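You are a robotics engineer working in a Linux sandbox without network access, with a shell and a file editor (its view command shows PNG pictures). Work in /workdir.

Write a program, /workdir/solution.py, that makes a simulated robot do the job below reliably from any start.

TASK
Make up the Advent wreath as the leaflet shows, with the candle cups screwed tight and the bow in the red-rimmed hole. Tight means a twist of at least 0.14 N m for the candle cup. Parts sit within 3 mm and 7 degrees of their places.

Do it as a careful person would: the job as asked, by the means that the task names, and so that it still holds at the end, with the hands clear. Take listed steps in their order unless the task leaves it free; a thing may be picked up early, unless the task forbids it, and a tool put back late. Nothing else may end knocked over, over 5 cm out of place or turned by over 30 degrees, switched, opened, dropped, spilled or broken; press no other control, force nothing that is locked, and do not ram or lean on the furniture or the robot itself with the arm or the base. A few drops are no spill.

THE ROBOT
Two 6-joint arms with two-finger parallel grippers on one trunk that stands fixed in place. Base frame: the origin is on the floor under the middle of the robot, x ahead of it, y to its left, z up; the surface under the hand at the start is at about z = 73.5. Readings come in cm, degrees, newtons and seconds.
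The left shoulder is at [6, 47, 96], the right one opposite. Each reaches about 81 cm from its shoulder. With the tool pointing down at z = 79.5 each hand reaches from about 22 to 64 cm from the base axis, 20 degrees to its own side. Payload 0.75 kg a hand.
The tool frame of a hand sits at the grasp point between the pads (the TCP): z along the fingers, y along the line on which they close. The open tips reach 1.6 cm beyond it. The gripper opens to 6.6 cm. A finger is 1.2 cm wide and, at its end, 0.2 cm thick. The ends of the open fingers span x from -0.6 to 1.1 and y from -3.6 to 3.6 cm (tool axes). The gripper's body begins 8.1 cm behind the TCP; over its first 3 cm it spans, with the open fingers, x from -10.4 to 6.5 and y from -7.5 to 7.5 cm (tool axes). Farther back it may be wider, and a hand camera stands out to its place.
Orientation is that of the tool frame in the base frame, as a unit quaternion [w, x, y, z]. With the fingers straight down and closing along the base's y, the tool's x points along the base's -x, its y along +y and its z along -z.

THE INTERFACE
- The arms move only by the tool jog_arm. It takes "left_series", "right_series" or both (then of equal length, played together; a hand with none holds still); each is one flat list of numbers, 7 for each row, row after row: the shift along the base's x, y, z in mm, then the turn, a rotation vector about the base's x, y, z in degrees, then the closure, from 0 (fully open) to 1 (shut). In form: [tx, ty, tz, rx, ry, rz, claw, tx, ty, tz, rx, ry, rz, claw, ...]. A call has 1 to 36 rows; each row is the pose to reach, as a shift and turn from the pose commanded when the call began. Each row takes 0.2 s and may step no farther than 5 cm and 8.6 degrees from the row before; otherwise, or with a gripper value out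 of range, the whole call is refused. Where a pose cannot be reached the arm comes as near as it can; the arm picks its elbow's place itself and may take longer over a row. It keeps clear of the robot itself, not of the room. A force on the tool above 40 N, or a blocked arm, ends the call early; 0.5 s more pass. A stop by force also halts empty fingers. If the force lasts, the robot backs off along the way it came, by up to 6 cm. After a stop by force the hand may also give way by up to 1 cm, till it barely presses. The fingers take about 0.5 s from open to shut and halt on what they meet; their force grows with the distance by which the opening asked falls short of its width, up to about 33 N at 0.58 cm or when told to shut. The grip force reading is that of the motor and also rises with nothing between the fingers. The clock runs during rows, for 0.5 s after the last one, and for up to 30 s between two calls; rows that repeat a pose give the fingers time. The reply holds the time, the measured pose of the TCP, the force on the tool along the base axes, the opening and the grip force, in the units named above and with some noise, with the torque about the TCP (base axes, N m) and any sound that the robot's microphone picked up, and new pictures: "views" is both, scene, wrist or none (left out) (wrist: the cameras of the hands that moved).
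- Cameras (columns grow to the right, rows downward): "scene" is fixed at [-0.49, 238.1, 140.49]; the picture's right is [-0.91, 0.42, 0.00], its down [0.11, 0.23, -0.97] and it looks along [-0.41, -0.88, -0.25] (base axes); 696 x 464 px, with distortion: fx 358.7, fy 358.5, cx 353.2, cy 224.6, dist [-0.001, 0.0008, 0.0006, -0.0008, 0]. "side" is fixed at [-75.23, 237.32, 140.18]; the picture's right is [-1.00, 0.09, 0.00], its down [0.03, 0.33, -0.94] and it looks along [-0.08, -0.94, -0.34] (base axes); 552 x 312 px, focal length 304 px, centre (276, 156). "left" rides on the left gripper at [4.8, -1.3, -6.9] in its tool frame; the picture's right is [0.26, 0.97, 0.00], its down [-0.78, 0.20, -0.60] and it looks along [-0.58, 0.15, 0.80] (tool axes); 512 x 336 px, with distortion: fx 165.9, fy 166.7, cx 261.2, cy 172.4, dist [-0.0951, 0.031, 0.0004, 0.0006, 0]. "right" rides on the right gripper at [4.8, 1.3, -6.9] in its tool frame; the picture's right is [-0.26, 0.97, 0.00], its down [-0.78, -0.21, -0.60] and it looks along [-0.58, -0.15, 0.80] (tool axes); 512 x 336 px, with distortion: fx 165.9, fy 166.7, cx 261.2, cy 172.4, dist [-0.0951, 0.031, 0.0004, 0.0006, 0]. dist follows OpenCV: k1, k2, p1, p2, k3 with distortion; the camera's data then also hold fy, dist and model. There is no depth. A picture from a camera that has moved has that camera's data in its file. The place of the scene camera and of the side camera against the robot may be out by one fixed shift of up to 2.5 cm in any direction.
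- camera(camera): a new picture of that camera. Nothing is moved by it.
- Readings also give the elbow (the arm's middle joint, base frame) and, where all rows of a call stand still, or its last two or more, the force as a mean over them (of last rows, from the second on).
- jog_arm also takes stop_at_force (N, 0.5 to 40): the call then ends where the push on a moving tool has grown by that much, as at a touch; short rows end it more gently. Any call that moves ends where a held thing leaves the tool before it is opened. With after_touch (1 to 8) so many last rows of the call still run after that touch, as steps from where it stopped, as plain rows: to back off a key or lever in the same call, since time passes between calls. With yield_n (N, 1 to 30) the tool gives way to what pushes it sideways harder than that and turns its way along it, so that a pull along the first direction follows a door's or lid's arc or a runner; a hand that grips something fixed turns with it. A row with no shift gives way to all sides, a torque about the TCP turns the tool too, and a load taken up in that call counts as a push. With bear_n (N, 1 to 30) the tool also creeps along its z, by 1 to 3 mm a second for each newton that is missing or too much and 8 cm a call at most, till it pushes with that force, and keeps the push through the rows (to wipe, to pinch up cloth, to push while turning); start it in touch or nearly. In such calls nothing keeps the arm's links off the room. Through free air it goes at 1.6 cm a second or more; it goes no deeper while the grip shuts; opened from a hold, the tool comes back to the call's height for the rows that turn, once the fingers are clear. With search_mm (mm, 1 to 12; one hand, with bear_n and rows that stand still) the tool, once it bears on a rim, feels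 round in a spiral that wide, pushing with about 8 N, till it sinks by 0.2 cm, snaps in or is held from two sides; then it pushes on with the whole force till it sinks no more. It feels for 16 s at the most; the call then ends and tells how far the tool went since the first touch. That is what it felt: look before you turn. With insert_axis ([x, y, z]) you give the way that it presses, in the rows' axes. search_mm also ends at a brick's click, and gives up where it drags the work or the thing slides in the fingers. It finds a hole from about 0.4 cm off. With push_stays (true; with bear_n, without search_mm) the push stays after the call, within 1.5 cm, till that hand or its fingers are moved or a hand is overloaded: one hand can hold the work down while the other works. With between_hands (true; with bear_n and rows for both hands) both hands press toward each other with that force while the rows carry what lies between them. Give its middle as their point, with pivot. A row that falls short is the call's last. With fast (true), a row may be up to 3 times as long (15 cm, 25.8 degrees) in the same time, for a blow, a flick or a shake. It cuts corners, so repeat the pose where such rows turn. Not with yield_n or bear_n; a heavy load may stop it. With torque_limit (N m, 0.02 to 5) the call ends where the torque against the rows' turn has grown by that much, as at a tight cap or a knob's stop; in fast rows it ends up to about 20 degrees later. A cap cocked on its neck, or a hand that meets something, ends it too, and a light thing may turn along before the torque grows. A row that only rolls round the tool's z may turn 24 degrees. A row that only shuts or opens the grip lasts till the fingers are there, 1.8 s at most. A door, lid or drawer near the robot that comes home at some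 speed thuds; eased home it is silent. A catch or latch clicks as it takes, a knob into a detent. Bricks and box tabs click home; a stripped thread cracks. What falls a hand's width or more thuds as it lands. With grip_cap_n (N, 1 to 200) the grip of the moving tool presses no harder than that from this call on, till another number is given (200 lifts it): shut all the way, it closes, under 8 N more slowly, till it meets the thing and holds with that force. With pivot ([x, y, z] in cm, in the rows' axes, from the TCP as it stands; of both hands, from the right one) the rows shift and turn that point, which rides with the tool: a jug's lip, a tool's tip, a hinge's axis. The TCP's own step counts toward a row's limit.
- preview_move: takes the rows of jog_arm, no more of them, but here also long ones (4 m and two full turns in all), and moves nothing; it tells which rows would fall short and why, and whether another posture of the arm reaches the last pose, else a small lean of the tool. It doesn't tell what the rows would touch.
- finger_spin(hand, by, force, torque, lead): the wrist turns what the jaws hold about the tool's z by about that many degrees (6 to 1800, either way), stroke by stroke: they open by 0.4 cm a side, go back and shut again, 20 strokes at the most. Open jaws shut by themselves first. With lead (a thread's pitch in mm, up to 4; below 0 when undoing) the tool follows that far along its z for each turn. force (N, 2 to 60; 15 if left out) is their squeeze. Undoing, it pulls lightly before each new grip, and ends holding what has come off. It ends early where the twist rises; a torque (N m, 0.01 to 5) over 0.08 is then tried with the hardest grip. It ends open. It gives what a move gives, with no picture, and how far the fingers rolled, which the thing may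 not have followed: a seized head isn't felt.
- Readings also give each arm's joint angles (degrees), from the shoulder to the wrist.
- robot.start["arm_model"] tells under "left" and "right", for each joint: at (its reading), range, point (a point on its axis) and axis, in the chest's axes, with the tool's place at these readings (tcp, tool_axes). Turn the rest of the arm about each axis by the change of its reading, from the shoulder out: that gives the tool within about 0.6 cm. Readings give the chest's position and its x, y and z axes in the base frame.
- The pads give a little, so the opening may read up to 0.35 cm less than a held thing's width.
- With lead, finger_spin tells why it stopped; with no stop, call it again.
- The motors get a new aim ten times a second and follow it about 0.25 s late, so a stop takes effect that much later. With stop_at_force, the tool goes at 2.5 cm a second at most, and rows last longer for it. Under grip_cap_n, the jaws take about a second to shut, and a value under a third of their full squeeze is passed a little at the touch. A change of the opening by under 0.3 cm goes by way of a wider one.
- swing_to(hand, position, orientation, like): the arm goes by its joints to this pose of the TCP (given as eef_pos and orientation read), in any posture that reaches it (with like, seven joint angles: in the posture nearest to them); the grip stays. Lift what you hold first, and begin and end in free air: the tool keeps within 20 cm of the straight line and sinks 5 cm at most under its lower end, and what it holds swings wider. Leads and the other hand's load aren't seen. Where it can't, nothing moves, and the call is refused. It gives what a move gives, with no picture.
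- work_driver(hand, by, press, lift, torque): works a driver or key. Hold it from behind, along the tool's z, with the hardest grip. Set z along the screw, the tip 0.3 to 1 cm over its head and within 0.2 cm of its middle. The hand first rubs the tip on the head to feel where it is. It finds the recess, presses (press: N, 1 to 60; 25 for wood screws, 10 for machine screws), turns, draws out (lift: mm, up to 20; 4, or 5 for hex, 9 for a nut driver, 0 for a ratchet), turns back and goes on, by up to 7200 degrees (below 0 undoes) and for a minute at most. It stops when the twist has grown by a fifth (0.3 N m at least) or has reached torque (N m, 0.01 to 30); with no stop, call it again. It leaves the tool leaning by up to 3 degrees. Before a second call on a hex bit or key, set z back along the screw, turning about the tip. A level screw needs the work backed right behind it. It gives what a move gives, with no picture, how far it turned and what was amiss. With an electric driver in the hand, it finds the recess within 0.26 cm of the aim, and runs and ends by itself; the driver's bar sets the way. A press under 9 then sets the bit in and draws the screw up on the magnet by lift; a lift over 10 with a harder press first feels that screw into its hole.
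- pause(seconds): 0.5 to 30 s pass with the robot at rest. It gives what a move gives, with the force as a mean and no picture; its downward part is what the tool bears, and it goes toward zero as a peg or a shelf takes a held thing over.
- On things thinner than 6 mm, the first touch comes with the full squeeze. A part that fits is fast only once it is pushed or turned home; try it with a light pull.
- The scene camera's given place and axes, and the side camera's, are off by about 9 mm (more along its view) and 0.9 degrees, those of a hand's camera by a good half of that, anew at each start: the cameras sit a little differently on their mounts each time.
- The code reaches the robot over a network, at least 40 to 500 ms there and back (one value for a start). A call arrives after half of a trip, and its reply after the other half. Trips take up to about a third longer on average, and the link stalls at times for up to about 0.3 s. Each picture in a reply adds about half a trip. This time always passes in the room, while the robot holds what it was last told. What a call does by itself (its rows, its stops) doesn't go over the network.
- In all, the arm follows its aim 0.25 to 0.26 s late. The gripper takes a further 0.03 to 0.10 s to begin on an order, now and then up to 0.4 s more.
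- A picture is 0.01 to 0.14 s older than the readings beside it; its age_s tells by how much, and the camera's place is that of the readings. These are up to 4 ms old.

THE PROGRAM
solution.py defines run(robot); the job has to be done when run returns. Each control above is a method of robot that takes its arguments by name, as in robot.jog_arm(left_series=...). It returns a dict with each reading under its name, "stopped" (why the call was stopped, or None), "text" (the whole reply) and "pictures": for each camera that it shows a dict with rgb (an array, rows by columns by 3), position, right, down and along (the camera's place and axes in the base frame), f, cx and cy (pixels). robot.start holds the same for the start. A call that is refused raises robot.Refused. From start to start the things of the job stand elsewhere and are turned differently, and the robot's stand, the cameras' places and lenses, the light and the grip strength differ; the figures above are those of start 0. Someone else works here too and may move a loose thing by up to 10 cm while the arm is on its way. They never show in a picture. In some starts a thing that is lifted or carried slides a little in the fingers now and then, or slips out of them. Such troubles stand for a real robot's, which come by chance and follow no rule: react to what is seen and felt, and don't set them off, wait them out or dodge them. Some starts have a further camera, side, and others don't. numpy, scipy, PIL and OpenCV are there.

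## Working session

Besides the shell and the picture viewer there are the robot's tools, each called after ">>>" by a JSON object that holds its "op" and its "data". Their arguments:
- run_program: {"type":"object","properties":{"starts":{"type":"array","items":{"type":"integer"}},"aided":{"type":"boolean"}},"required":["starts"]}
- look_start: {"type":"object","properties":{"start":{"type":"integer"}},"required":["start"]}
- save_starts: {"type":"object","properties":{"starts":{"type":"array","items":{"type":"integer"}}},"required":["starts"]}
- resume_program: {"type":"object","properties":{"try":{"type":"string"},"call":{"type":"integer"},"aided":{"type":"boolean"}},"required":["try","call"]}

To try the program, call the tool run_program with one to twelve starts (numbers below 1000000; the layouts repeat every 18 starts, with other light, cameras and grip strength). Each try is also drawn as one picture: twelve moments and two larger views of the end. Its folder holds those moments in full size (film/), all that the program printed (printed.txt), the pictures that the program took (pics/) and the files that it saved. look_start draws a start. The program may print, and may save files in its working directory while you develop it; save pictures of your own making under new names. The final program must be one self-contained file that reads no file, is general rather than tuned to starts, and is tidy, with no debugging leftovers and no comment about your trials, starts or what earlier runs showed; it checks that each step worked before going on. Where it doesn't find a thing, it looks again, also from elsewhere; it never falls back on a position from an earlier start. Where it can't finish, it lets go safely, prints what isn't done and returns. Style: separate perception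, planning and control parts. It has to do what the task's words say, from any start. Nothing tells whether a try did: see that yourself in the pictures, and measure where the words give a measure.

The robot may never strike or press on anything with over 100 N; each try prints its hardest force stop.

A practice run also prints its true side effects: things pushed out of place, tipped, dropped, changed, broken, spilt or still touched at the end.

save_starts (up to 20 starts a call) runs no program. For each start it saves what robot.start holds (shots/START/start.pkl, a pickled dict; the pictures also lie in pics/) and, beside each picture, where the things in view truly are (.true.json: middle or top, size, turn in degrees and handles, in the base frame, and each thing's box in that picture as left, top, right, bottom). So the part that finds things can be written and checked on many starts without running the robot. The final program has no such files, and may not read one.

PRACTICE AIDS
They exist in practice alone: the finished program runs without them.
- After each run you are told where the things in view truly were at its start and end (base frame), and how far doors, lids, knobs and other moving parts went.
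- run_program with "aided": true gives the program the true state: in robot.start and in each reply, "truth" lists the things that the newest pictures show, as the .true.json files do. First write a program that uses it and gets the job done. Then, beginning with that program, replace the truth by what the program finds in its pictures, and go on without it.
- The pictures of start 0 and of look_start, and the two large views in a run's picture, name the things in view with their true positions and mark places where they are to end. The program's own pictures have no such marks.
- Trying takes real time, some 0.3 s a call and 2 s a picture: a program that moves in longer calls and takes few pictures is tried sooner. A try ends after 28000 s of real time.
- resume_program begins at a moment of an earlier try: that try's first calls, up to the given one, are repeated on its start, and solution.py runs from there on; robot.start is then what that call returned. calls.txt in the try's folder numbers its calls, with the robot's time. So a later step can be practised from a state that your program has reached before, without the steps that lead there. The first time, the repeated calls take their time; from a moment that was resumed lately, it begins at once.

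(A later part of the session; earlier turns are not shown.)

```bash
cd /workdir; cat src/00*.py src/10_geometry.py src/20_shapes.py
```

```text
import functools
import itertools

import cv2
import numpy as np
from scipy import ndimage, optimize
from scipy.spatial.transform import Rotation

# Lengths are in cm and angles in degrees throughout.

# ======================================================================
# Geometry
# ======================================================================

SIDES = ("left", "right")
UP = np.array([0.0, 0.0, 1.0])
RAD = np.pi / 180


def other(side):
    return "right" if side == "left" else "left"


def norm(v):
    return np.linalg.norm(v, axis=-1)


def unit(v):
    v = np.asarray(v, float)
    return v / np.maximum(norm(v), 1e-12)[..., None]


def turn(vector):
    """Rotation matrix of a rotation vector."""
    return cv2.Rodrigues(np.asarray(vector, float) * RAD)[0]


def turn_vector(matrix):
    return Rotation.from_matrix(matrix).as_rotvec() / RAD


def angle_between(a, b):
    return np.arccos(np.clip(np.sum(unit(a) * unit(b), axis=-1), -1, 1)) / RAD


def heading(azimuth):
    angle = np.asarray(azimuth, float) * RAD
    return np.stack([np.cos(angle), np.sin(angle), np.zeros_like(angle)], axis=-1)


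def azimuth_of(v):
    return np.arctan2(v[..., 1], v[..., 0]) / RAD


def wrap(angle):
    return (angle + 180) % 360 - 180


def skew(v):
    return np.array([[0, -v[2], v[1]], [v[2], 0, -v[0]], [-v[1], v[0], 0]])


def about(axis, angle):
    """Rotation matrices about the x, y or z axis (0, 1, 2) for any number of angles."""
    angle = np.asarray(angle, float) * RAD
    i, j = (axis + 1) % 3, (axis + 2) % 3
    matrix = np.zeros(angle.shape + (3, 3))
    matrix[..., axis, axis] = 1
    matrix[..., i, i] = matrix[..., j, j] = np.cos(angle)
    matrix[..., j, i] = np.sin(angle)
    matrix[..., i, j] = -matrix[..., j, i]
    return matrix


def about_y(angle):
    return about(1, angle)


def about_z(angle):
    return about(2, angle)


def tool_axes(azimuth, lean=0.0):
    """Fingers down, leaning towards the azimuth; the camera sits behind them and looks that way."""
    return about_z(azimuth) @ about_y(180 - lean)


def basis(axis):
    """Two unit vectors square to an axis and to each other."""
    helper = UP if abs(axis[2]) < 0.9 else np.array([1.0, 0, 0])
    first = unit(np.cross(helper, axis))
    return first, np.cross(axis, first)


class Kinematics:
    """One arm: base yaw, shoulder, elbow and a spherical wrist."""

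    MOVING = [0, 1, 3, 4, 5, 6]
    UPPER = np.array([5.955, 0.0, 30.0])
    FORE = 30.0
    HAND = 19.975

    def __init__(self, start, side):
        model = start["arm_model"][side]
        self.shoulder = np.round(np.add(start["chest position"], model["point"][1]), 1)
        self.sense = np.sign(model["axis"][0][2])
        self.limits = np.array(model["range"], float)[self.MOVING]

    def chain(self, q):
        """Tool place and axes, and a point and the axis of each joint."""
        base = about_z(self.sense * q[0])
        upper = base @ about_y(q[1])
        fore = upper @ about_y(q[2])
        rolled = fore @ about_z(self.sense * q[3])
        pitched = rolled @ about_y(q[4])
        axes = pitched @ about_z(self.sense * q[5])
        elbow = self.shoulder + upper @ self.UPPER
        wrist = elbow + fore[:, 2] * self.FORE
        points = np.array([self.shoulder, self.shoulder, elbow, wrist, wrist, wrist])
        spins = np.array([self.sense * UP, base[:, 1], base[:, 1], self.sense * fore[:, 2],
                          rolled[:, 1], self.sense * axes[:, 2]])
        return wrist + axes[:, 2] * self.HAND, axes, points, spins

    def forward(self, q):
        return self.chain(q)[:2]

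    def solutions(self, places, axes):
        """Elbow-up joint angles for many poses, with the wrist bent either way; NaN out of reach."""
        reach = places - axes[..., 2] * self.HAND - self.shoulder
        out, span, upper = np.hypot(reach[..., 0], reach[..., 1]), norm(reach), norm(self.UPPER)
        cosine = (span ** 2 - upper ** 2 - self.FORE ** 2) / (2 * upper * self.FORE)
        bend = np.arccos(np.where(np.abs(cosine) <= 1, cosine, np.nan))
        crook = np.arctan2(self.UPPER[0], self.UPPER[2])
        lead = np.arctan2(self.FORE * np.sin(bend), upper + self.FORE * cosine)
        yaw = azimuth_of(reach)
        shoulder = (np.arctan2(out, reach[..., 2]) - lead - crook) / RAD
        elbow = (bend + crook) / RAD
        m = np.swapaxes(about_z(yaw) @ about_y(shoulder + elbow), -1, -2) @ axes
        pitch = np.arccos(np.clip(m[..., 2, 2], -1, 1)) / RAD
        roll = self.sense * np.arctan2(m[..., 1, 2], m[..., 0, 2]) / RAD
        spin = self.sense * np.arctan2(m[..., 2, 1], -m[..., 2, 0]) / RAD
        return np.array([np.stack([self.sense * yaw, shoulder, elbow, wrap(roll + half), sign * pitch,
                                   wrap(spin + half)], axis=-1) for half, sign in ((0, 1), (180, -1))])

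    def inverse(self, place, axes, near=None):
        """The joint angles nearest to given ones, else those with the least forearm roll; None out of reach."""
        both = self.solutions(np.asarray(place, float), axes)
        if np.isnan(both).any():
            return None
        if near is None:
            return both[np.argmin(np.abs(both[:, 3]) + 1e3 * ~self.allows(both))]
        steps = wrap(both - near)
        return near + steps[np.argmin(norm(steps))]

    def allows(self, q, margin=4.0):
        return np.all((q > self.limits[:, 0] + margin) & (q < self.limits[:, 1] - margin), axis=-1)

    def load(self, q):
        """Rough torque (N m) of the arm's own weight on the shoulder and the elbow."""
        _, axes, points, spins = self.chain(q)
        elbow, wrist = points[2], points[3]
        weights = np.array([8.0, 7.2, 6.6])
        centres = np.array([0.3 * self.shoulder + 0.7 * elbow, 0.38 * elbow + 0.62 * wrist,
                            wrist + 9 * axes[:, 2]])
        outward = np.cross(spins[1], UP)
        return np.array([weights @ ((centres - self.shoulder) @ outward),
                         weights[1:] @ ((centres[1:] - elbow) @ outward)]) / 100


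class View:
    """A hand camera's picture together with the joint readings it was taken at."""

    def __init__(self, picture, side, joints, gap):
        self.rgb, self.side, self.joints, self.gap = picture["rgb"], side, joints, gap
        self.focal = np.array([picture["f"], picture.get("fy", picture["f"])])
        self.centre = np.array([picture["cx"], picture["cy"]])
        self.dist = np.array(picture.get("dist", np.zeros(5)), float)
        self.height, self.width = self.rgb.shape[:2]
        self.place = np.array(picture["position"], float)
        self.axes = Rotation.from_matrix(
            np.array([picture["right"], picture["down"], picture["along"]]).T).as_matrix()
        self.tool = None

    def project(self, points):
        """Pixels of points; those behind the camera land far outside the picture."""
        local = (np.asarray(points, float) - self.place) @ self.axes
        flat = local[..., :2] / np.maximum(local[..., 2:], 1e-3)
        x, y = flat[..., 0], flat[..., 1]
        k1, k2, p1, p2, k3 = self.dist
        r2 = np.minimum(x * x + y * y, 1e3)
        scale = 1 + r2 * (k1 + r2 * (k2 + r2 * k3))
        bent = np.stack([x * scale + 2 * p1 * x * y + p2 * (r2 + 2 * x * x),
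                         y * scale + 2 * p2 * x * y + p1 * (r2 + 2 * y * y)], axis=-1)
        return bent * self.focal + self.centre

    def flatten(self, pixels):
        """Undistorted coordinates on the plane one unit ahead of the camera."""
        matrix = np.array([[self.focal[0], 0, self.centre[0]], [0, self.focal[1], self.centre[1]], [0, 0, 1]])
        pixels = np.asarray(pixels, float)
        flat = cv2.undistortPointsIter(pixels.reshape(-1, 1, 2), matrix, self.dist, None, None, (3, 30, 1e-6))
        return flat.reshape(pixels.shape)

    def rays(self, pixels):
        flat = self.flatten(pixels)
        return unit(np.concatenate([flat, np.ones_like(flat[..., :1])], axis=-1)) @ self.axes.T

    def on_level(self, pixels, z):
        rays = self.rays(pixels)
        return self.place + rays * ((z - self.place[2]) / np.minimum(rays[..., 2:], -1e-3))

    def inside(self, pixels, margin=0):
        x, y = pixels[..., 0], pixels[..., 1]
        return (x >= margin) & (x <= self.width - 1 - margin) & (y >= margin) & (y <= self.height - 1 - margin)


# ======================================================================
# Models of the parts and of the hand
# ======================================================================

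MATERIALS = ("red", "gold", "cone", "wood", "purple", "pink", "rack", "bare")


def dome(middle, radius, angles):
    return [(middle + radius * np.sin(angle * RAD), radius * np.cos(angle * RAD)) for angle in angles]


class Shape:
    """A solid of revolution: convex pieces of (height, radius), stacked from the end that goes into the wreath."""

    SLANTS = 60

    def __init__(self, middle, pieces, spacing=0.3):
        self.middle, self.spacing = middle, spacing
        self.materials = [MATERIALS.index(material) for material, _ in pieces]
        self.profiles = [np.array(profile, float) - [middle, 0] for _, profile in pieces]
        self.profile = np.vstack(self.profiles)
        self.width = self.profile[:, 1].max()
        self.top = self.profile[:, 0].max()

    def radius(self, height):
        """Radius at heights counted from the middle."""
        return np.max([np.interp(height, *profile.T, left=0, right=0) for profile in self.profiles], axis=0)

    def depth(self, axes):
        """How far the lowest point lies under the middle."""
        rise = axes[..., 2:]
        return np.max(self.profile[:, 1] * np.sqrt(1 - np.minimum(rise ** 2, 1)) - self.profile[:, 0] * rise, axis=-1)

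    def silhouette(self, slant):
        """Visible outline seen from a slant to the axis: rows of point, normal, piece and length."""
        frame = np.array([[-np.cos(slant), 0, np.sin(slant)], [0, 1, 0]])
        ways = heading(np.arange(1.5, 360, 3))[:, :2]
        normals = ways @ frame
        outward = unit(normals[:, :2])
        reaches = [np.c_[normals[:, 2], norm(normals[:, :2])] @ profile.T for profile in self.profiles]
        rows = []
        for piece, (profile, reach) in enumerate(zip(self.profiles, reaches)):
            height, radius = profile[reach.argmax(axis=1)].T
            corners = np.c_[outward * radius[:, None], height]
            corners = np.vstack([corners, corners[:1]])
            run = np.r_[0, np.cumsum(norm(np.diff(corners @ frame.T, axis=0)) + 1e-9)]
            count = int(run[-1] / (self.spacing * (0.6 if radius.max() < 0.6 else 1))) + 1
            stations = (np.arange(count) + 0.5) * run[-1] / count
            points, ahead, behind = (np.transpose([np.interp(stations + lead, run, column, period=run[-1])
                                                   for column in corners.T]) for lead in (0, 0.08, -0.08))
            normal = unit((ahead - behind) @ frame.T)[:, ::-1] * [1, -1] @ frame
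            seen = np.ones(count, bool)
            for neighbour, (its_profile, its_reach) in enumerate(zip(self.profiles, reaches)):
                if neighbour != piece:
                    covers = (points @ normals.T < its_reach.max(axis=1) + 0.04).all(axis=1)
                    hides = (neighbour > piece) == (slant < np.pi / 2) or abs(slant - np.pi / 2) < 0.2
                    joins = norm(points[:, :2]) < np.interp(points[:, 2], *its_profile.T, left=0, right=0)
                    seen &= ~(covers & (hides or self.materials[neighbour] == self.materials[piece]) | joins)
            rows.append(np.c_[points, normal, np.full(count, piece), np.full(count, run[-1] / count)][seen])
        return np.vstack(rows)

    def outlines(self):
        """Silhouettes for all slants, padded with rows of no length."""
        found = [self.silhouette((step + 0.5) * np.pi / self.SLANTS) for step in range(self.SLANTS)]
        table = np.zeros((self.SLANTS, max(map(len, found)), 8), np.float32)
        for step, rows in enumerate(found):
            table[step, :len(rows)] = rows
        return table


STEM = ("wood", [(0, 0.3), (2.4, 0.3)])
CAP = ("gold", [(2.2, 0.48), (2.9, 0.48)])
BALL = dome(4.22, 1.6, range(-90, 91, 6))
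CANDLE = [(0, 1.08), (11.7, 1.05), (12.9, 0.25)]
SHAPES = {
    "cup": Shape(2.3, [("gold", [(0, 1.1), (1.1, 1.1)]), ("gold", [(1.0, 1.75), (1.3, 1.9)]),
                       ("gold", [(1.2, 1.27), (3.3, 1.27)])]),
    "bow": Shape(3.2, [STEM, ("red", [(2.2, 1.6), (2.5, 2.5), (3.1, 2.68), (3.9, 2.35), (4.7, 1.55), (5.15, 0.6)])],
                 0.4),
    "cone": Shape(3.5, [STEM, ("cone", [(2.2, 0.6), (2.5, 1.15), (2.9, 1.43), (3.5, 1.53), (4.2, 1.43), (5.0, 1.18),
                                        (5.8, 0.82), (6.35, 0.42)])]),
    "gold": Shape(4.22, [STEM, CAP, ("gold", BALL)]),
    "red": Shape(4.22, [STEM, CAP, ("red", BALL)]),
    "purple": Shape(6.5, [("purple", CANDLE)], 0.4),
    "pink": Shape(6.5, [("pink", CANDLE)], 0.4),
}
PICKS = ("bow", "cone", "gold", "red")
CANDLES = ("purple", "pink")


class Part:
    """A part's kind, the place of its middle, and its axis, which points away from its foot."""

    def __init__(self, kind, centre, axis, quality=1.0):
        self.kind, self.shape, self.quality = kind, SHAPES[kind], quality
        self.centre, self.axis = np.array(centre, float), unit(axis)

    @property
    def foot(self):
        return self.centre - self.shape.middle * self.axis

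    @property
    def tilt(self):
        return angle_between(self.axis, UP)

    def moved(self, place, axes):
        """The same part, taken from a frame's own axes into the frame's surroundings."""
        return Part(self.kind, place + axes @ self.centre, axes @ self.axis, self.quality)

    def within(self, place, axes):
        return self.moved(-axes.T @ place, axes.T)


def finger_section(z):
    """A finger's extent along the tool's x, and its thickness, at a level along the tool's z."""
    return (np.interp(z, [-6.3, 1.5], [-3.3, -0.6]), np.interp(z, [-7.3, -3.8, 1.5], [2.3, 2.8, 1.05]),
            np.interp(z, [-5.1, 1.5], [2.7, 0.2]))


def finger_corners(gap, sign):
    z = np.linspace(-7.3, 1.5, 12)
    low, high, thickness = finger_section(z)
    return np.vstack([np.c_[x, sign * (gap / 2 + share * thickness), z] for x in (low, high) for share in (0, 1)])cat: 'src/00*.py': No such file or directory
```

```bash
cd /workdir; cat src/30_calibration.py src/40_perception.py src/60_control.py
```

```text
# ======================================================================
# Perception: the wreath, and the arms' true geometry measured against it
# ======================================================================

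RING = 12.0
# Each site of the wreath: its bearing from the back as the leaflet draws it, and its mark.
SITES = [(180, "red"), (135, "stud"), (112, "hole"), (90, "hole"), (68, "hole"), (45, "stud"), (12, "hole"),
         (-12, "hole"), (-45, "stud"), (-68, "hole"), (-90, "hole"), (-112, "hole"), (-135, "stud")]
BEARINGS = np.array([bearing for bearing, _ in SITES], float)


def green_mask(rgb):
    r, g, b = np.moveaxis(rgb.astype(np.float32), -1, 0)
    return (g > 1.1 * r + 2) & (g > 1.05 * b)


def find_marks(view):
    """Rims and washers: bright patches enclosed by green. Returns (pixel, kind) pairs."""
    image = view.rgb.astype(np.float32)
    labels, _ = ndimage.label(~ndimage.binary_closing(green_mask(view.rgb)))
    marks = []
    for index, box in enumerate(ndimage.find_objects(labels), 1):
        rows, columns = box
        if min(rows.start, columns.start) < 3 or rows.stop > view.height - 3 or columns.stop > view.width - 3:
            continue
        box = np.s_[rows.start - 2:rows.stop + 2, columns.start - 2:columns.stop + 2]
        patch, blob = image[box], labels[box] == index
        if not 14 <= blob.sum() <= 2500:
            continue
        pixels = patch[blob]
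        bright = pixels[pixels[:, 0] >= np.percentile(pixels[:, 0], 80)].mean(axis=0)
        if bright[0] < 90:
            continue
        kind = "red" if bright[0] > 1.6 * bright[1] else "hole" if bright[0] > 1.18 * bright[2] else "stud"
        level = patch[..., 0] - (0.5 * patch[..., 1] if kind == "red" else 0)
        fine = cv2.resize(level * ndimage.binary_dilation(blob), None, fx=4, fy=4, interpolation=cv2.INTER_CUBIC)
        points = np.argwhere(fine > 0.6 * np.percentile(level[blob], 85))[:, ::-1]
        if len(points) < 50:
            continue
        outline = (cv2.convexHull(points.astype(np.int32))[:, 0] + 0.5) / 4 - 0.5
        marks.append((outline + [box[1].start, box[0].start], kind))
    return marks


def mark_centre(view, outline):
    """The pixel of a level disc's true centre, and the disc's widths along its two axes."""
    flat = view.on_level(outline, view.place[2] - 10)[:, :2] - view.place[:2]
    moments = cv2.moments(flat.astype(np.float32))
    area = max(moments["m00"], 1e-9)
    centre = np.array([moments["m10"], moments["m01"]]) / area
    spread = np.linalg.eigvalsh([[moments["mu20"], moments["mu11"]], [moments["mu11"], moments["mu02"]]]) / area
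    return view.project(view.place + np.append(centre, -10)), 4 * np.sqrt(np.maximum(spread, 0)) / 10


class Calibration:
    """Joint zero errors, camera mounts and the wreath's pose, fitted to the marks seen so far."""

    WREATH = slice(0, 4)
    PER_ARM = 14
    ARM_SPREAD = np.r_[2, 2, 2, 5, 2, 2, 0.1, 0.2, [0.5] * 3, [0.5] * 3]
    JOINT_NOISE = 0.1
    PIXEL_NOISE = 0.2

    def __init__(self, kinematics, table_z):
        self.kinematics = kinematics
        self.mounts = {}
        self.sightings = []
        self.found = False
        self.prior = np.zeros(4 + 2 * self.PER_ARM)
        self.prior[2] = table_z + 4.0
        self.spread = np.r_[50, 50, 1.0, 90, self.ARM_SPREAD, self.ARM_SPREAD]
        self.values = self.prior.copy()
        self.information = np.diag(self.spread ** -2.0)

    def first(self, side):
        return 4 + self.PER_ARM * SIDES.index(side)

    def joint_error(self, side, q):
        """What the true joint angles have more than the readings."""
        own = self.values[self.first(side):]
        error = own[:6].copy()
        error[1:3] += own[6:8] * self.kinematics[side].load(q)
        return error

    def mount(self, side):
        own = self.values[self.first(side):]
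        place, axes = self.mounts[side]
        return place + own[8:11], turn(own[11:14]) @ axes

    def sites(self):
        x, y, z, yaw = self.values[self.WREATH]
        return np.array([x, y, z]) + RING * np.array([heading(bearing + yaw) for bearing in BEARINGS])

    def locate(self, view, slack=0.0):
        """Give a view the camera's and the tool's true pose."""
        q = view.joints + self.joint_error(view.side, view.joints) + slack
        view.tool = place, axes = self.kinematics[view.side].forward(q)
        offset, tilt = self.mount(view.side)
        view.place, view.axes = place + axes @ offset, axes @ tilt
        return view

    def adopt(self, view):
        """Take the nominal mount from the first view of a hand and sharpen the joint readings of each."""
        arm = self.kinematics[view.side]
        place, axes = arm.forward(view.joints)
        offset, tilt = self.mounts.setdefault(view.side, (axes.T @ (view.place - place), axes.T @ view.axes))
        axes = view.axes @ tilt.T
        sharper = arm.inverse(view.place - axes @ offset, axes, view.joints)
        if sharper is not None and np.abs(sharper - view.joints).max() < 0.15:
            view.joints = (view.joints + sharper) / 2
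        return self.locate(view)

    def linearise(self, view, points):
        """Flat picture coordinates of points and their change with joints, own parameters and the points."""
        arm = self.kinematics[view.side]
        _, axes, pivots, spins = arm.chain(view.joints + self.joint_error(view.side, view.joints))
        self.locate(view)
        local = (points - view.place) @ view.axes
        flat = local[:, :2] / local[:, 2:]
        by_local = np.concatenate([np.tile(np.eye(2), (len(points), 1, 1)), -flat[:, :, None]], axis=2)
        by_point = by_local / local[:, 2, None, None] @ view.axes.T
        by_joint = -by_point @ np.cross(spins, points[:, None] - pivots).transpose(0, 2, 1) * RAD
        by_tilt = by_point @ np.array([skew(v) for v in points - view.place]) @ axes * RAD
        by_own = np.concatenate([by_joint, by_joint[..., 1:3] * arm.load(view.joints), -by_point @ axes, by_tilt], 2)
        return flat, by_joint, by_own, by_point

    def equations(self, view, indices, seen):
        """Residuals in pixels of one view's marks, their Jacobian and that by the joints alone."""
        sites = self.sites()[indices]
        flat, by_joint, by_own, by_point = self.linearise(view, sites)
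        jacobian = np.zeros((len(indices), 2, len(self.values)))
        jacobian[..., :3] = by_point
        jacobian[..., 3] = np.einsum("nij,nj->ni", by_point, np.cross(UP, sites - self.values[:3])) * RAD
        jacobian[..., self.first(view.side):self.first(view.side) + self.PER_ARM] = by_own
        focal = view.focal[0]
        return (focal * (seen - flat).ravel(), focal * jacobian.reshape(-1, len(self.values)),
                focal * by_joint.reshape(-1, 6))

    def weigh(self, residual, by_joint):
        """Weights that allow for each view's own small joint slack and for stray marks."""
        noise = np.full(len(residual), self.PIXEL_NOISE)
        shared = self.JOINT_NOISE ** 2 * by_joint @ by_joint.T
        for _ in range(3):
            weight = np.linalg.inv(np.diag(noise ** 2) + shared)
            left = noise ** 2 * (weight @ residual)
            noise = self.PIXEL_NOISE * np.sqrt(1 + (left / (2 * self.PIXEL_NOISE)) ** 2)
        return weight

    def solve(self, rounds=2):
        for step in range(rounds):
            information = np.diag(self.spread ** -2.0)
            pull = information @ (self.prior - self.values)
            for view, indices, seen in self.sightings:
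                residual, jacobian, by_joint = self.equations(view, indices, seen)
                settled = step >= rounds - 2
                weight = self.weigh(residual * settled, by_joint)
                if settled:
                    weight /= max(1.0, residual @ weight @ residual / (4 * len(residual)))
                information += jacobian.T @ weight @ jacobian
                pull += jacobian.T @ weight @ residual
            self.values += np.linalg.solve(information, pull)
            self.information = information

    def recognise(self, view, pixels, kinds):
        """Match marks to sites by their pattern alone. Returns site index -> mark index."""
        flat = view.flatten(pixels)
        level = view.on_level(pixels, self.values[2])[:, :2] @ [1, 1j]
        ring = RING * np.exp(1j * BEARINGS * RAD)
        alike = np.array([[kind == mark or {kind, mark} == {"stud", "hole"} for _, mark in SITES] for kind in kinds])
        same = np.array([[kind == mark for _, mark in SITES] for kind in kinds])
        guesses = []
        for a, b in itertools.combinations(range(len(level)), 2):
            if abs(level[a] - level[b]) < 8:
                continue
            for i, j in itertools.product(np.flatnonzero(same[a]), np.flatnonzero(same[b])):
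                gain = (level[a] - level[b]) / (ring[i] - ring[j]) if i != j else 0
                centre = level[a] - gain * ring[i]
                if not 0.8 < abs(gain) < 1.25:
                    continue
                if self.found and (abs(wrap(np.angle(gain) / RAD - self.values[3])) > 15
                                   or abs(centre - self.values[:2] @ [1, 1j]) > 8):
                    continue
                apart = np.abs(level[:, None] - centre - gain * ring) + 9 * ~alike + 0.8 * ~same
                guesses.append((np.minimum(apart.min(axis=1), 2).sum(), apart))
        model = np.c_[ring.real, ring.imag, np.zeros(len(ring))]
        best = {}
        for _, apart in sorted(guesses, key=lambda guess: guess[0])[:12]:
            pairs = {site: mark for mark, site in enumerate(apart.argmin(axis=1))
                     if apart[mark, site] < 2 and apart[:, site].argmin() == mark}
            while len(pairs) >= max(6, len(best) + 1):
                points, seen = model[list(pairs)], flat[list(pairs.values())]
                _, spin, shift = cv2.solvePnP(points, seen, np.eye(3), None, flags=cv2.SOLVEPNP_SQPNP)
                error = norm(cv2.projectPoints(points, spin, shift, np.eye(3), None)[0][:, 0] - seen) * view.focal[0]
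                if error.max() < 1.0:
                    best = pairs
                    break
                pairs.pop(list(pairs)[error.argmax()])
        return best

    def observe(self, view, bare=range(len(SITES))):
        """Use the marks in a view; bare lists the sites that nothing covers yet. Returns how many were used."""
        pixels, kinds = [], []
        for outline, kind in find_marks(view):
            pixel, widths = mark_centre(view, outline)
            widths = widths * (view.place[2] - self.values[2])
            if 0.9 < widths[0] and widths[1] < min(2.9, 1.2 * widths[0] + 0.1):
                pixels.append(pixel)
                kinds.append(kind)
        if not pixels:
            return 0
        pixels = np.array(pixels)
        trained = sum(seen.side == view.side for seen, _, _ in self.sightings) >= 5
        if trained:
            apart = norm(view.on_level(pixels, self.values[2])[:, None] - self.sites())
            pairs = {site: apart[:, site].argmin() for site in bare if apart[:, site].min() < 0.9}
        else:
            pairs = self.recognise(view, pixels, kinds) if len(pixels) >= 6 else {}
        if not pairs:
            return 0
        indices, pixels = list(pairs), pixels[list(pairs.values())]
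        if not self.found:
            level = view.on_level(pixels, self.values[2])[:, :2] @ [1, 1j]
            ring = RING * np.exp(1j * BEARINGS[indices] * RAD)
            yaw = np.angle(np.vdot(ring - ring.mean(), level - level.mean()))
            centre = level.mean() - ring.mean() * np.exp(1j * yaw)
            self.values[[0, 1, 3]] = self.prior[[0, 1, 3]] = centre.real, centre.imag, yaw / RAD
            self.found = True
        self.sightings.append((view, indices, view.flatten(pixels)))
        self.solve(2 if trained else 5)
        residual, _, by_joint = self.equations(*self.sightings[-1])
        self.locate(view, self.JOINT_NOISE ** 2 * by_joint.T @ self.weigh(residual, by_joint) @ residual)
        return len(indices)


# ======================================================================
# Perception: the parts, by matching their outlines in several views
# ======================================================================

RANDOM = np.random.default_rng(0)


def ramp(x, none, full):
    return np.clip((x - none) / (full - none), 0, 1)


def chroma(rgb):
    """Redness, and green against magenta, which shadows leave unchanged."""
    r, g, b = np.moveaxis(np.log(rgb + 4), -1, 0)
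    return r - g, 2 * g - r - b


def grain(rgb):
    """Texture in every direction at once, which straight edges lack."""
    grey = np.log(rgb.mean(axis=2) + 8)
    dx, dy = cv2.Sobel(grey, cv2.CV_32F, 1, 0) / 8, cv2.Sobel(grey, cv2.CV_32F, 0, 1) / 8
    xx, xy, yy = (cv2.GaussianBlur(product, (0, 0), 1.5) for product in (dx * dx, dx * dy, dy * dy))
    return np.sqrt(np.maximum((xx + yy) / 2 - np.hypot((xx - yy) / 2, xy), 0))


def material_maps(rgb, board):
    """How much each pixel looks like each material, with the board's chroma as the white balance."""
    rgb = rgb.astype(np.float32)
    smooth = cv2.GaussianBlur(rgb, (0, 0), 0.6)
    redness, tint = (channel - np.float32(level) for channel, level in zip(chroma(smooth), board))
    blueness = -redness - tint
    rough = grain(rgb)
    warm = ramp(redness, -0.17, -0.09)
    red = ramp(redness, 0.35, 0.6) * ramp(tint, -0.3, -0.5) * ramp(blueness - redness, -0.1, -0.3)
    green = ramp(redness, -0.2, -0.32) * ramp(tint, 0.05, 0.2)
    gold = np.maximum(ramp(tint, 0.17, 0.33) * ramp(redness, -0.3, -0.2), ramp(smooth[..., 1], 240, 250))
    wax = ramp(tint, -0.3, -0.45) * ramp(blueness - redness, -0.25, -0.1)
    violet = ramp(blueness - redness, 0.1, 0.25)
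    dull = warm * ramp(tint, -0.55, -0.4) * (1 - red)
    brown = ramp(tint, -0.04, -0.1)
    maps = {"red": red, "gold": gold, "purple": wax * violet, "pink": wax * (1 - violet), "bare": 1 - green,
            "cone": dull * ramp(rough, 0.02, 0.045) * np.maximum(brown, ramp(rough, 0.08, 0.14) * ramp(tint, 0.15, 0.05)),
            "wood": warm * ramp(tint, -0.02, 0.07) * ramp(tint, 0.5, 0.35),
            "rack": dull * brown}
    return np.array([maps[material] for material in MATERIALS], np.float32)


def sample(image, pixels):
    pixels = np.clip(pixels, -9, 30000).astype(np.float32)
    return cv2.remap(image, pixels[..., 0], pixels[..., 1], cv2.INTER_LINEAR)


def cover(view, mask, points):
    """Strike the convex hull of some points from a mask of what can be seen."""
    points = points[(points - view.place) @ view.axes[:, 2] > 0.5]
    if len(points) > 2:
        cv2.fillConvexPoly(mask, cv2.convexHull(np.clip(view.project(points), -3000, 3000).astype(np.int32)), 0)


def prepare(view, board, hands=()):
    """Add material maps to a view, and a mask of what no finger hides; hands lists others as (place, axes, gap)."""
    mask = np.ones((view.height, view.width), np.uint8)
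    for place, axes, gap in [(*view.tool, view.gap), *hands]:
        for sign in (1, -1):
            cover(view, mask, place + finger_corners(gap, sign) @ axes.T)
    view.clear = cv2.erode(mask, np.ones((5, 5), np.uint8), borderValue=0)
    view.maps = np.uint8(255 * material_maps(view.rgb, board))
    return view


def outline_in(view, shape, centres, axes):
    """Outline pixels of many poses of a shape, their outward step per cm, their pieces and their lengths."""
    sight = unit(view.place - centres)
    along = np.sum(sight * axes, axis=1)
    facing = unit(sight - along[:, None] * axes + 1e-6)
    frames = np.stack([facing, np.cross(axes, facing), axes], axis=1).astype(np.float32)
    rows = shape.outlines[(np.arccos(np.clip(along, -0.9999, 0.9999)) / np.pi * Shape.SLANTS).astype(int)]
    points = centres[:, None].astype(np.float32) + rows[..., :3] @ frames
    pixels = view.project(points)
    outward = 10 * (view.project(points + 0.1 * rows[..., 3:6] @ frames) - pixels)
    return pixels, outward, rows[..., 6].astype(int), rows[..., 7]


def evidence(view, shape, centres, axes, reach):
    """For each outline point: how well the picture supports it (about -1 to 1), its weight and its piece."""
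    pixels, outward, pieces, lengths = outline_in(view, shape, centres, axes)
    thin = np.array([profile[:, 1].max() < 0.6 for profile in shape.profiles])[pieces]
    pixel = unit(outward)
    step = np.where(thin[..., None], min(reach, 0.15), reach) * outward + 0.5 * pixel
    sheet = view.maps.reshape(-1, view.width)
    layer = np.stack([np.zeros_like(pieces), view.height * np.array(shape.materials)[pieces]], axis=-1)
    inner, outer = (sample(sheet, pixels + layer + sign * step) / np.float32(255) for sign in (-1, 1))
    across = sample(view.rgb, pixels + 0.9 * pixel).astype(np.float32), sample(view.rgb, pixels - 0.9 * pixel)
    contrast = norm(across[0] - across[1]) / (norm(across[0] + across[1]) + 40)
    edge = contrast / (contrast + 0.06)
    support = 0.6 * (inner - outer) + 0.5 * (inner - 0.8) + 1.2 * (edge - 0.45)
    seen = sample(view.clear, pixels - step) * sample(view.clear, pixels + step)
    return support, lengths * seen * (1 + 0.5 * thin), pieces


def match(shape, views, centres, axes, reach):
    """Total support of many poses of a shape, in cm of outline."""
    total = np.zeros(len(centres))
    for view in views:
        support, weights, _ = evidence(view, shape, centres, axes, reach)
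        total += (support * weights).sum(axis=1)
    return total


def fit(shape, views, centres, axes, prior, rounds=12, brood=160):
    """Breed the best of many guessed poses into the one that the views support most. Returns centre and axis."""
    lever = max(shape.middle - 1, 2.0)
    poses = np.hstack([centres, lever * axes])
    for step in range(rounds):
        left = 1 - step / (rounds - 1)
        centres, axes = poses[:, :3], unit(poses[:, 3:])
        scores = match(shape, views, centres, axes, 0.06 + 0.24 * left) + prior(centres, axes)
        best = np.hstack([centres, lever * axes])[np.argsort(-scores)[:int(10 + 22 * left)]]
        a, b, c = best[RANDOM.integers(len(best), size=(3, brood))]
        shake = RANDOM.normal(size=a.shape) * (0.012 + 0.13 * left ** 2) * [1, 1, 1, 1.5, 1.5, 1.5]
        poses = np.vstack([best, a + RANDOM.uniform(0, 0.8, (brood, 1)) * (b - c) + shake * poses.std(axis=0).astype(bool)])
    mean = best[norm(best - best[0]) < 0.4].mean(axis=0)
    return mean[:3], unit(mean[3:])


def quality(part, views):
    """Mean support along the visible outline, and how many whole outlines' worth of it the views show."""
    support = weight = 0
    for view in views:
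        supports, weights, _ = evidence(view, part.shape, part.centre[None], part.axis[None], 0.2)
        support, weight = support + np.sum(supports * weights), weight + np.sum(weights)
    return support / (weight + 3), weight / part.shape.outlines[..., 7].sum(axis=1).mean()


# ======================================================================
# Control: moving the arms in true coordinates
# ======================================================================

OPEN = 6.6


class Arms:
    """Turns true joint paths into rows, allowing for zero errors, sag and the joints' dead band."""

    SAG = np.array([0.17, 0.15])
    DEAD_BAND = np.array([0.27, 0.12, 0.38, 0.12, 0.12, 0.25])
    LOADED_BAND = 0.085
    ROWS = 24

    def __init__(self, robot, kinematics, calibration):
        self.robot, self.kinematics, self.calibration = robot, kinematics, calibration
        self.reply = robot.start
        self.aim = {side: self.reading(side) - self.sag(side, self.reading(side)) for side in SIDES}
        self.claw = dict.fromkeys(SIDES, 0.0)

    def reading(self, side):
        """Joint readings, sharpened by the finer reading of the tool's place."""
        q = np.array(self.reply[side + "_joint angles"], float)[Kinematics.MOVING]
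        place, _, pivots, spins = self.kinematics[side].chain(q)
        jacobian = np.cross(spins, place - pivots).T * RAD
        miss = np.array(self.reply[side + "_eef_pos"]) - place
        return q + jacobian.T @ np.linalg.solve(jacobian @ jacobian.T + 0.1 * np.eye(3), miss)

    def joints(self, side):
        q = self.reading(side)
        return q + self.calibration.joint_error(side, q)

    def pose(self, side):
        return self.kinematics[side].forward(self.joints(side))

    def gap(self, side):
        return self.reply[side + "_finger_gap"]

    def force(self, side):
        return np.array(self.reply[side + "_wrist_force"])

    def sag(self, side, q):
        return np.r_[0, self.SAG * self.kinematics[side].load(q), 0, 0, 0]

    def dead_band(self, side, q):
        return self.DEAD_BAND + np.r_[0, self.LOADED_BAND * abs(self.kinematics[side].load(q)[0]), 0, 0, 0, 0]

    def resync(self, side):
        """Bring the idea of the commanded joints within the dead band of where the arm rests."""
        q = self.reading(side)
        rest, room = q - self.sag(side, q), self.dead_band(side, q) + 0.1
        self.aim[side] = np.clip(self.aim[side], rest - room, rest + room)

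    def views(self, reply=None):
        pictures = (reply or self.reply)["pictures"]
        return {side: self.calibration.adopt(View(pictures[side], side, self.reading(side), self.gap(side)))
                for side in SIDES if side in pictures}

    def look(self, side):
        return self.views(self.robot.camera(camera=side))[side]

    def commands(self, side, path):
        """Commanded joints that bring the true joints along a path."""
        q = self.reading(side)
        play = self.aim[side] - q + self.sag(side, q)
        commands = []
        for true in path:
            wanted = true - self.calibration.joint_error(side, true)
            step = wanted - q
            share = np.clip(np.abs(step) / 0.08, 0, 1)
            play = play + share * (np.sign(step) * self.dead_band(side, wanted) - play)
            q = wanted
            commands.append(q - self.sag(side, q) + play)
        return commands

    def subdivide(self, side, commands, pace):
        """Add commands in between so that no row is longer than the pace allows."""
        forward = self.kinematics[side].forward
        dense, previous = [], self.aim[side]
        for q in commands:
            fine = np.linspace(previous, q, 2 + int(np.abs(q - previous).max() / 2))
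            poses = [forward(point) for point in fine]
            cost = np.cumsum([0] + [max(norm(b[0] - a[0]) / 4.5, norm(turn_vector(b[1] @ a[1].T)) / 7.8,
                                        np.abs(fine[1] - fine[0]).max() / 10) / pace
                                    for a, b in zip(poses, poses[1:])]) + 1e-6 * np.arange(len(fine))
            shares = np.interp(np.linspace(0, cost[-1], 1 + int(np.ceil(cost[-1])))[1:], cost,
                               np.linspace(0, 1, len(fine)))
            dense += [previous + share * (q - previous) for share in shares]
            previous = q
        return dense

    def follow(self, side, path, pace=1.0, settle=1, picture=False, learn=0.5, **options):
        """Run a true joint path; in free air, learn from where it ends. Returns False if it was stopped."""
        forward = self.kinematics[side].forward
        commands = self.subdivide(side, self.commands(side, path), pace)
        commands += commands[-1:] * settle
        for first in range(0, len(commands), self.ROWS):
            chunk = commands[first:first + self.ROWS]
            origin, axes = forward(self.aim[side])
            series = [float(value) for place, turned in map(forward, chunk)
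                      for value in (*(10 * (place - origin)), *turn_vector(turned @ axes.T), self.claw[side])]
            if picture and first + self.ROWS >= len(commands):
                options["views"] = "wrist"
            self.reply = self.robot.jog_arm(**{side + "_series": series}, **options)
            self.aim[side] = chunk[-1]
            if self.reply["stopped"]:
                self.resync(side)
                return False
        self.aim[side] = self.aim[side] - learn * np.clip(path[-1] - self.joints(side), -1.5, 1.5)
        return True

    def line(self, side, place, axes=None, step=1.5):
        """True joint path along a straight line from the present pose, or None if it leaves the reach."""
        origin, start = self.pose(side)
        spin = np.zeros(3) if axes is None else turn_vector(axes @ start.T)
        count = int(np.ceil(max(norm(place - origin) / step, norm(spin) / 6, 1e-3)))
        path, previous = [], self.joints(side)
        for share in np.arange(1, count + 1) / count:
            previous = self.kinematics[side].inverse(origin + share * (place - origin), turn(share * spin) @ start,
                                                     previous)
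            if previous is None:
                return None
            path.append(previous)
        return path

    def point(self, side, local):
        place, axes = self.pose(side)
        return place + axes @ local

    def run_up(self, side):
        """A way back from the present pose such that no joint has to reverse from there to the final descent."""
        place, _, pivots, spins = self.kinematics[side].chain(self.joints(side))
        by_shift = np.linalg.inv(np.vstack([np.cross(spins, place - pivots).T, spins.T]))[:, :3]
        out = unit((pivots[3] - pivots[0]) * [1, 1, 0])
        ways = [0.8 * UP + 0.35 * (a * out + b * np.cross(UP, out)) for a in (1, -1) for b in (1, -1)]
        descent = by_shift @ UP
        return max(ways, key=lambda way: np.tanh(100 * by_shift @ way)[1:5] @ (descent[1:5] * [1, 0.5, 1, 1]))

    def approach(self, side, goal, local=np.zeros(3), tolerance=0.035, tries=3):
        """Bring a point that rides with the tool exactly to a goal, by pure shifts that all go one way."""
        back = self.run_up(side)
        for _ in range(tries):
            step = goal + back - self.point(side, local)
            self.follow(side, self.line(side, self.pose(side)[0] + step + 0.9 * back, step=9)
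                        + self.line(side, self.pose(side)[0] + step, step=9), pace=0.25, settle=0, learn=0.0)
            for share in (0.6, 0.7, 0.8, 0.8, 0.8):
                miss = goal - self.point(side, local)
                if norm(miss[:2]) < tolerance and miss[2] > -0.1 or miss @ back > 0:
                    break
                self.nudge(side, share * miss * [1, 1, miss[2] < 0], hold=1)
            miss = goal - self.point(side, local)
            self.resync(side)
            if norm(miss[:2]) < 1.5 * tolerance:
                break
        return miss

    def nudge(self, side, shift=(0, 0, 0), spin=(0, 0, 0), rows=1, hold=0, **options):
        """Plain rows from the commanded pose, for work in contact."""
        shift, spin = np.asarray(shift, float), np.asarray(spin, float)
        shares = np.minimum(np.arange(1, rows + hold + 1) / rows, 1)
        series = [float(value) for share in shares for value in (*(10 * share * shift), *(share * spin),
                                                                  self.claw[side])]
        place, axes = self.kinematics[side].forward(self.aim[side])
        aim = self.kinematics[side].inverse(place + shift, turn(spin) @ axes, self.aim[side])
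        if aim is not None:
            self.aim[side] = aim
        self.reply = self.robot.jog_arm(**{side + "_series": series}, **options)
        if self.reply["stopped"] or "bear_n" in options:
            self.resync(side)
        return self.reply

    def set_gap(self, side, gap, hold=1, **options):
        self.claw[side] = float(np.clip(1 - gap / OPEN, 0, 1))
        return self.nudge(side, hold=hold, **options)
```

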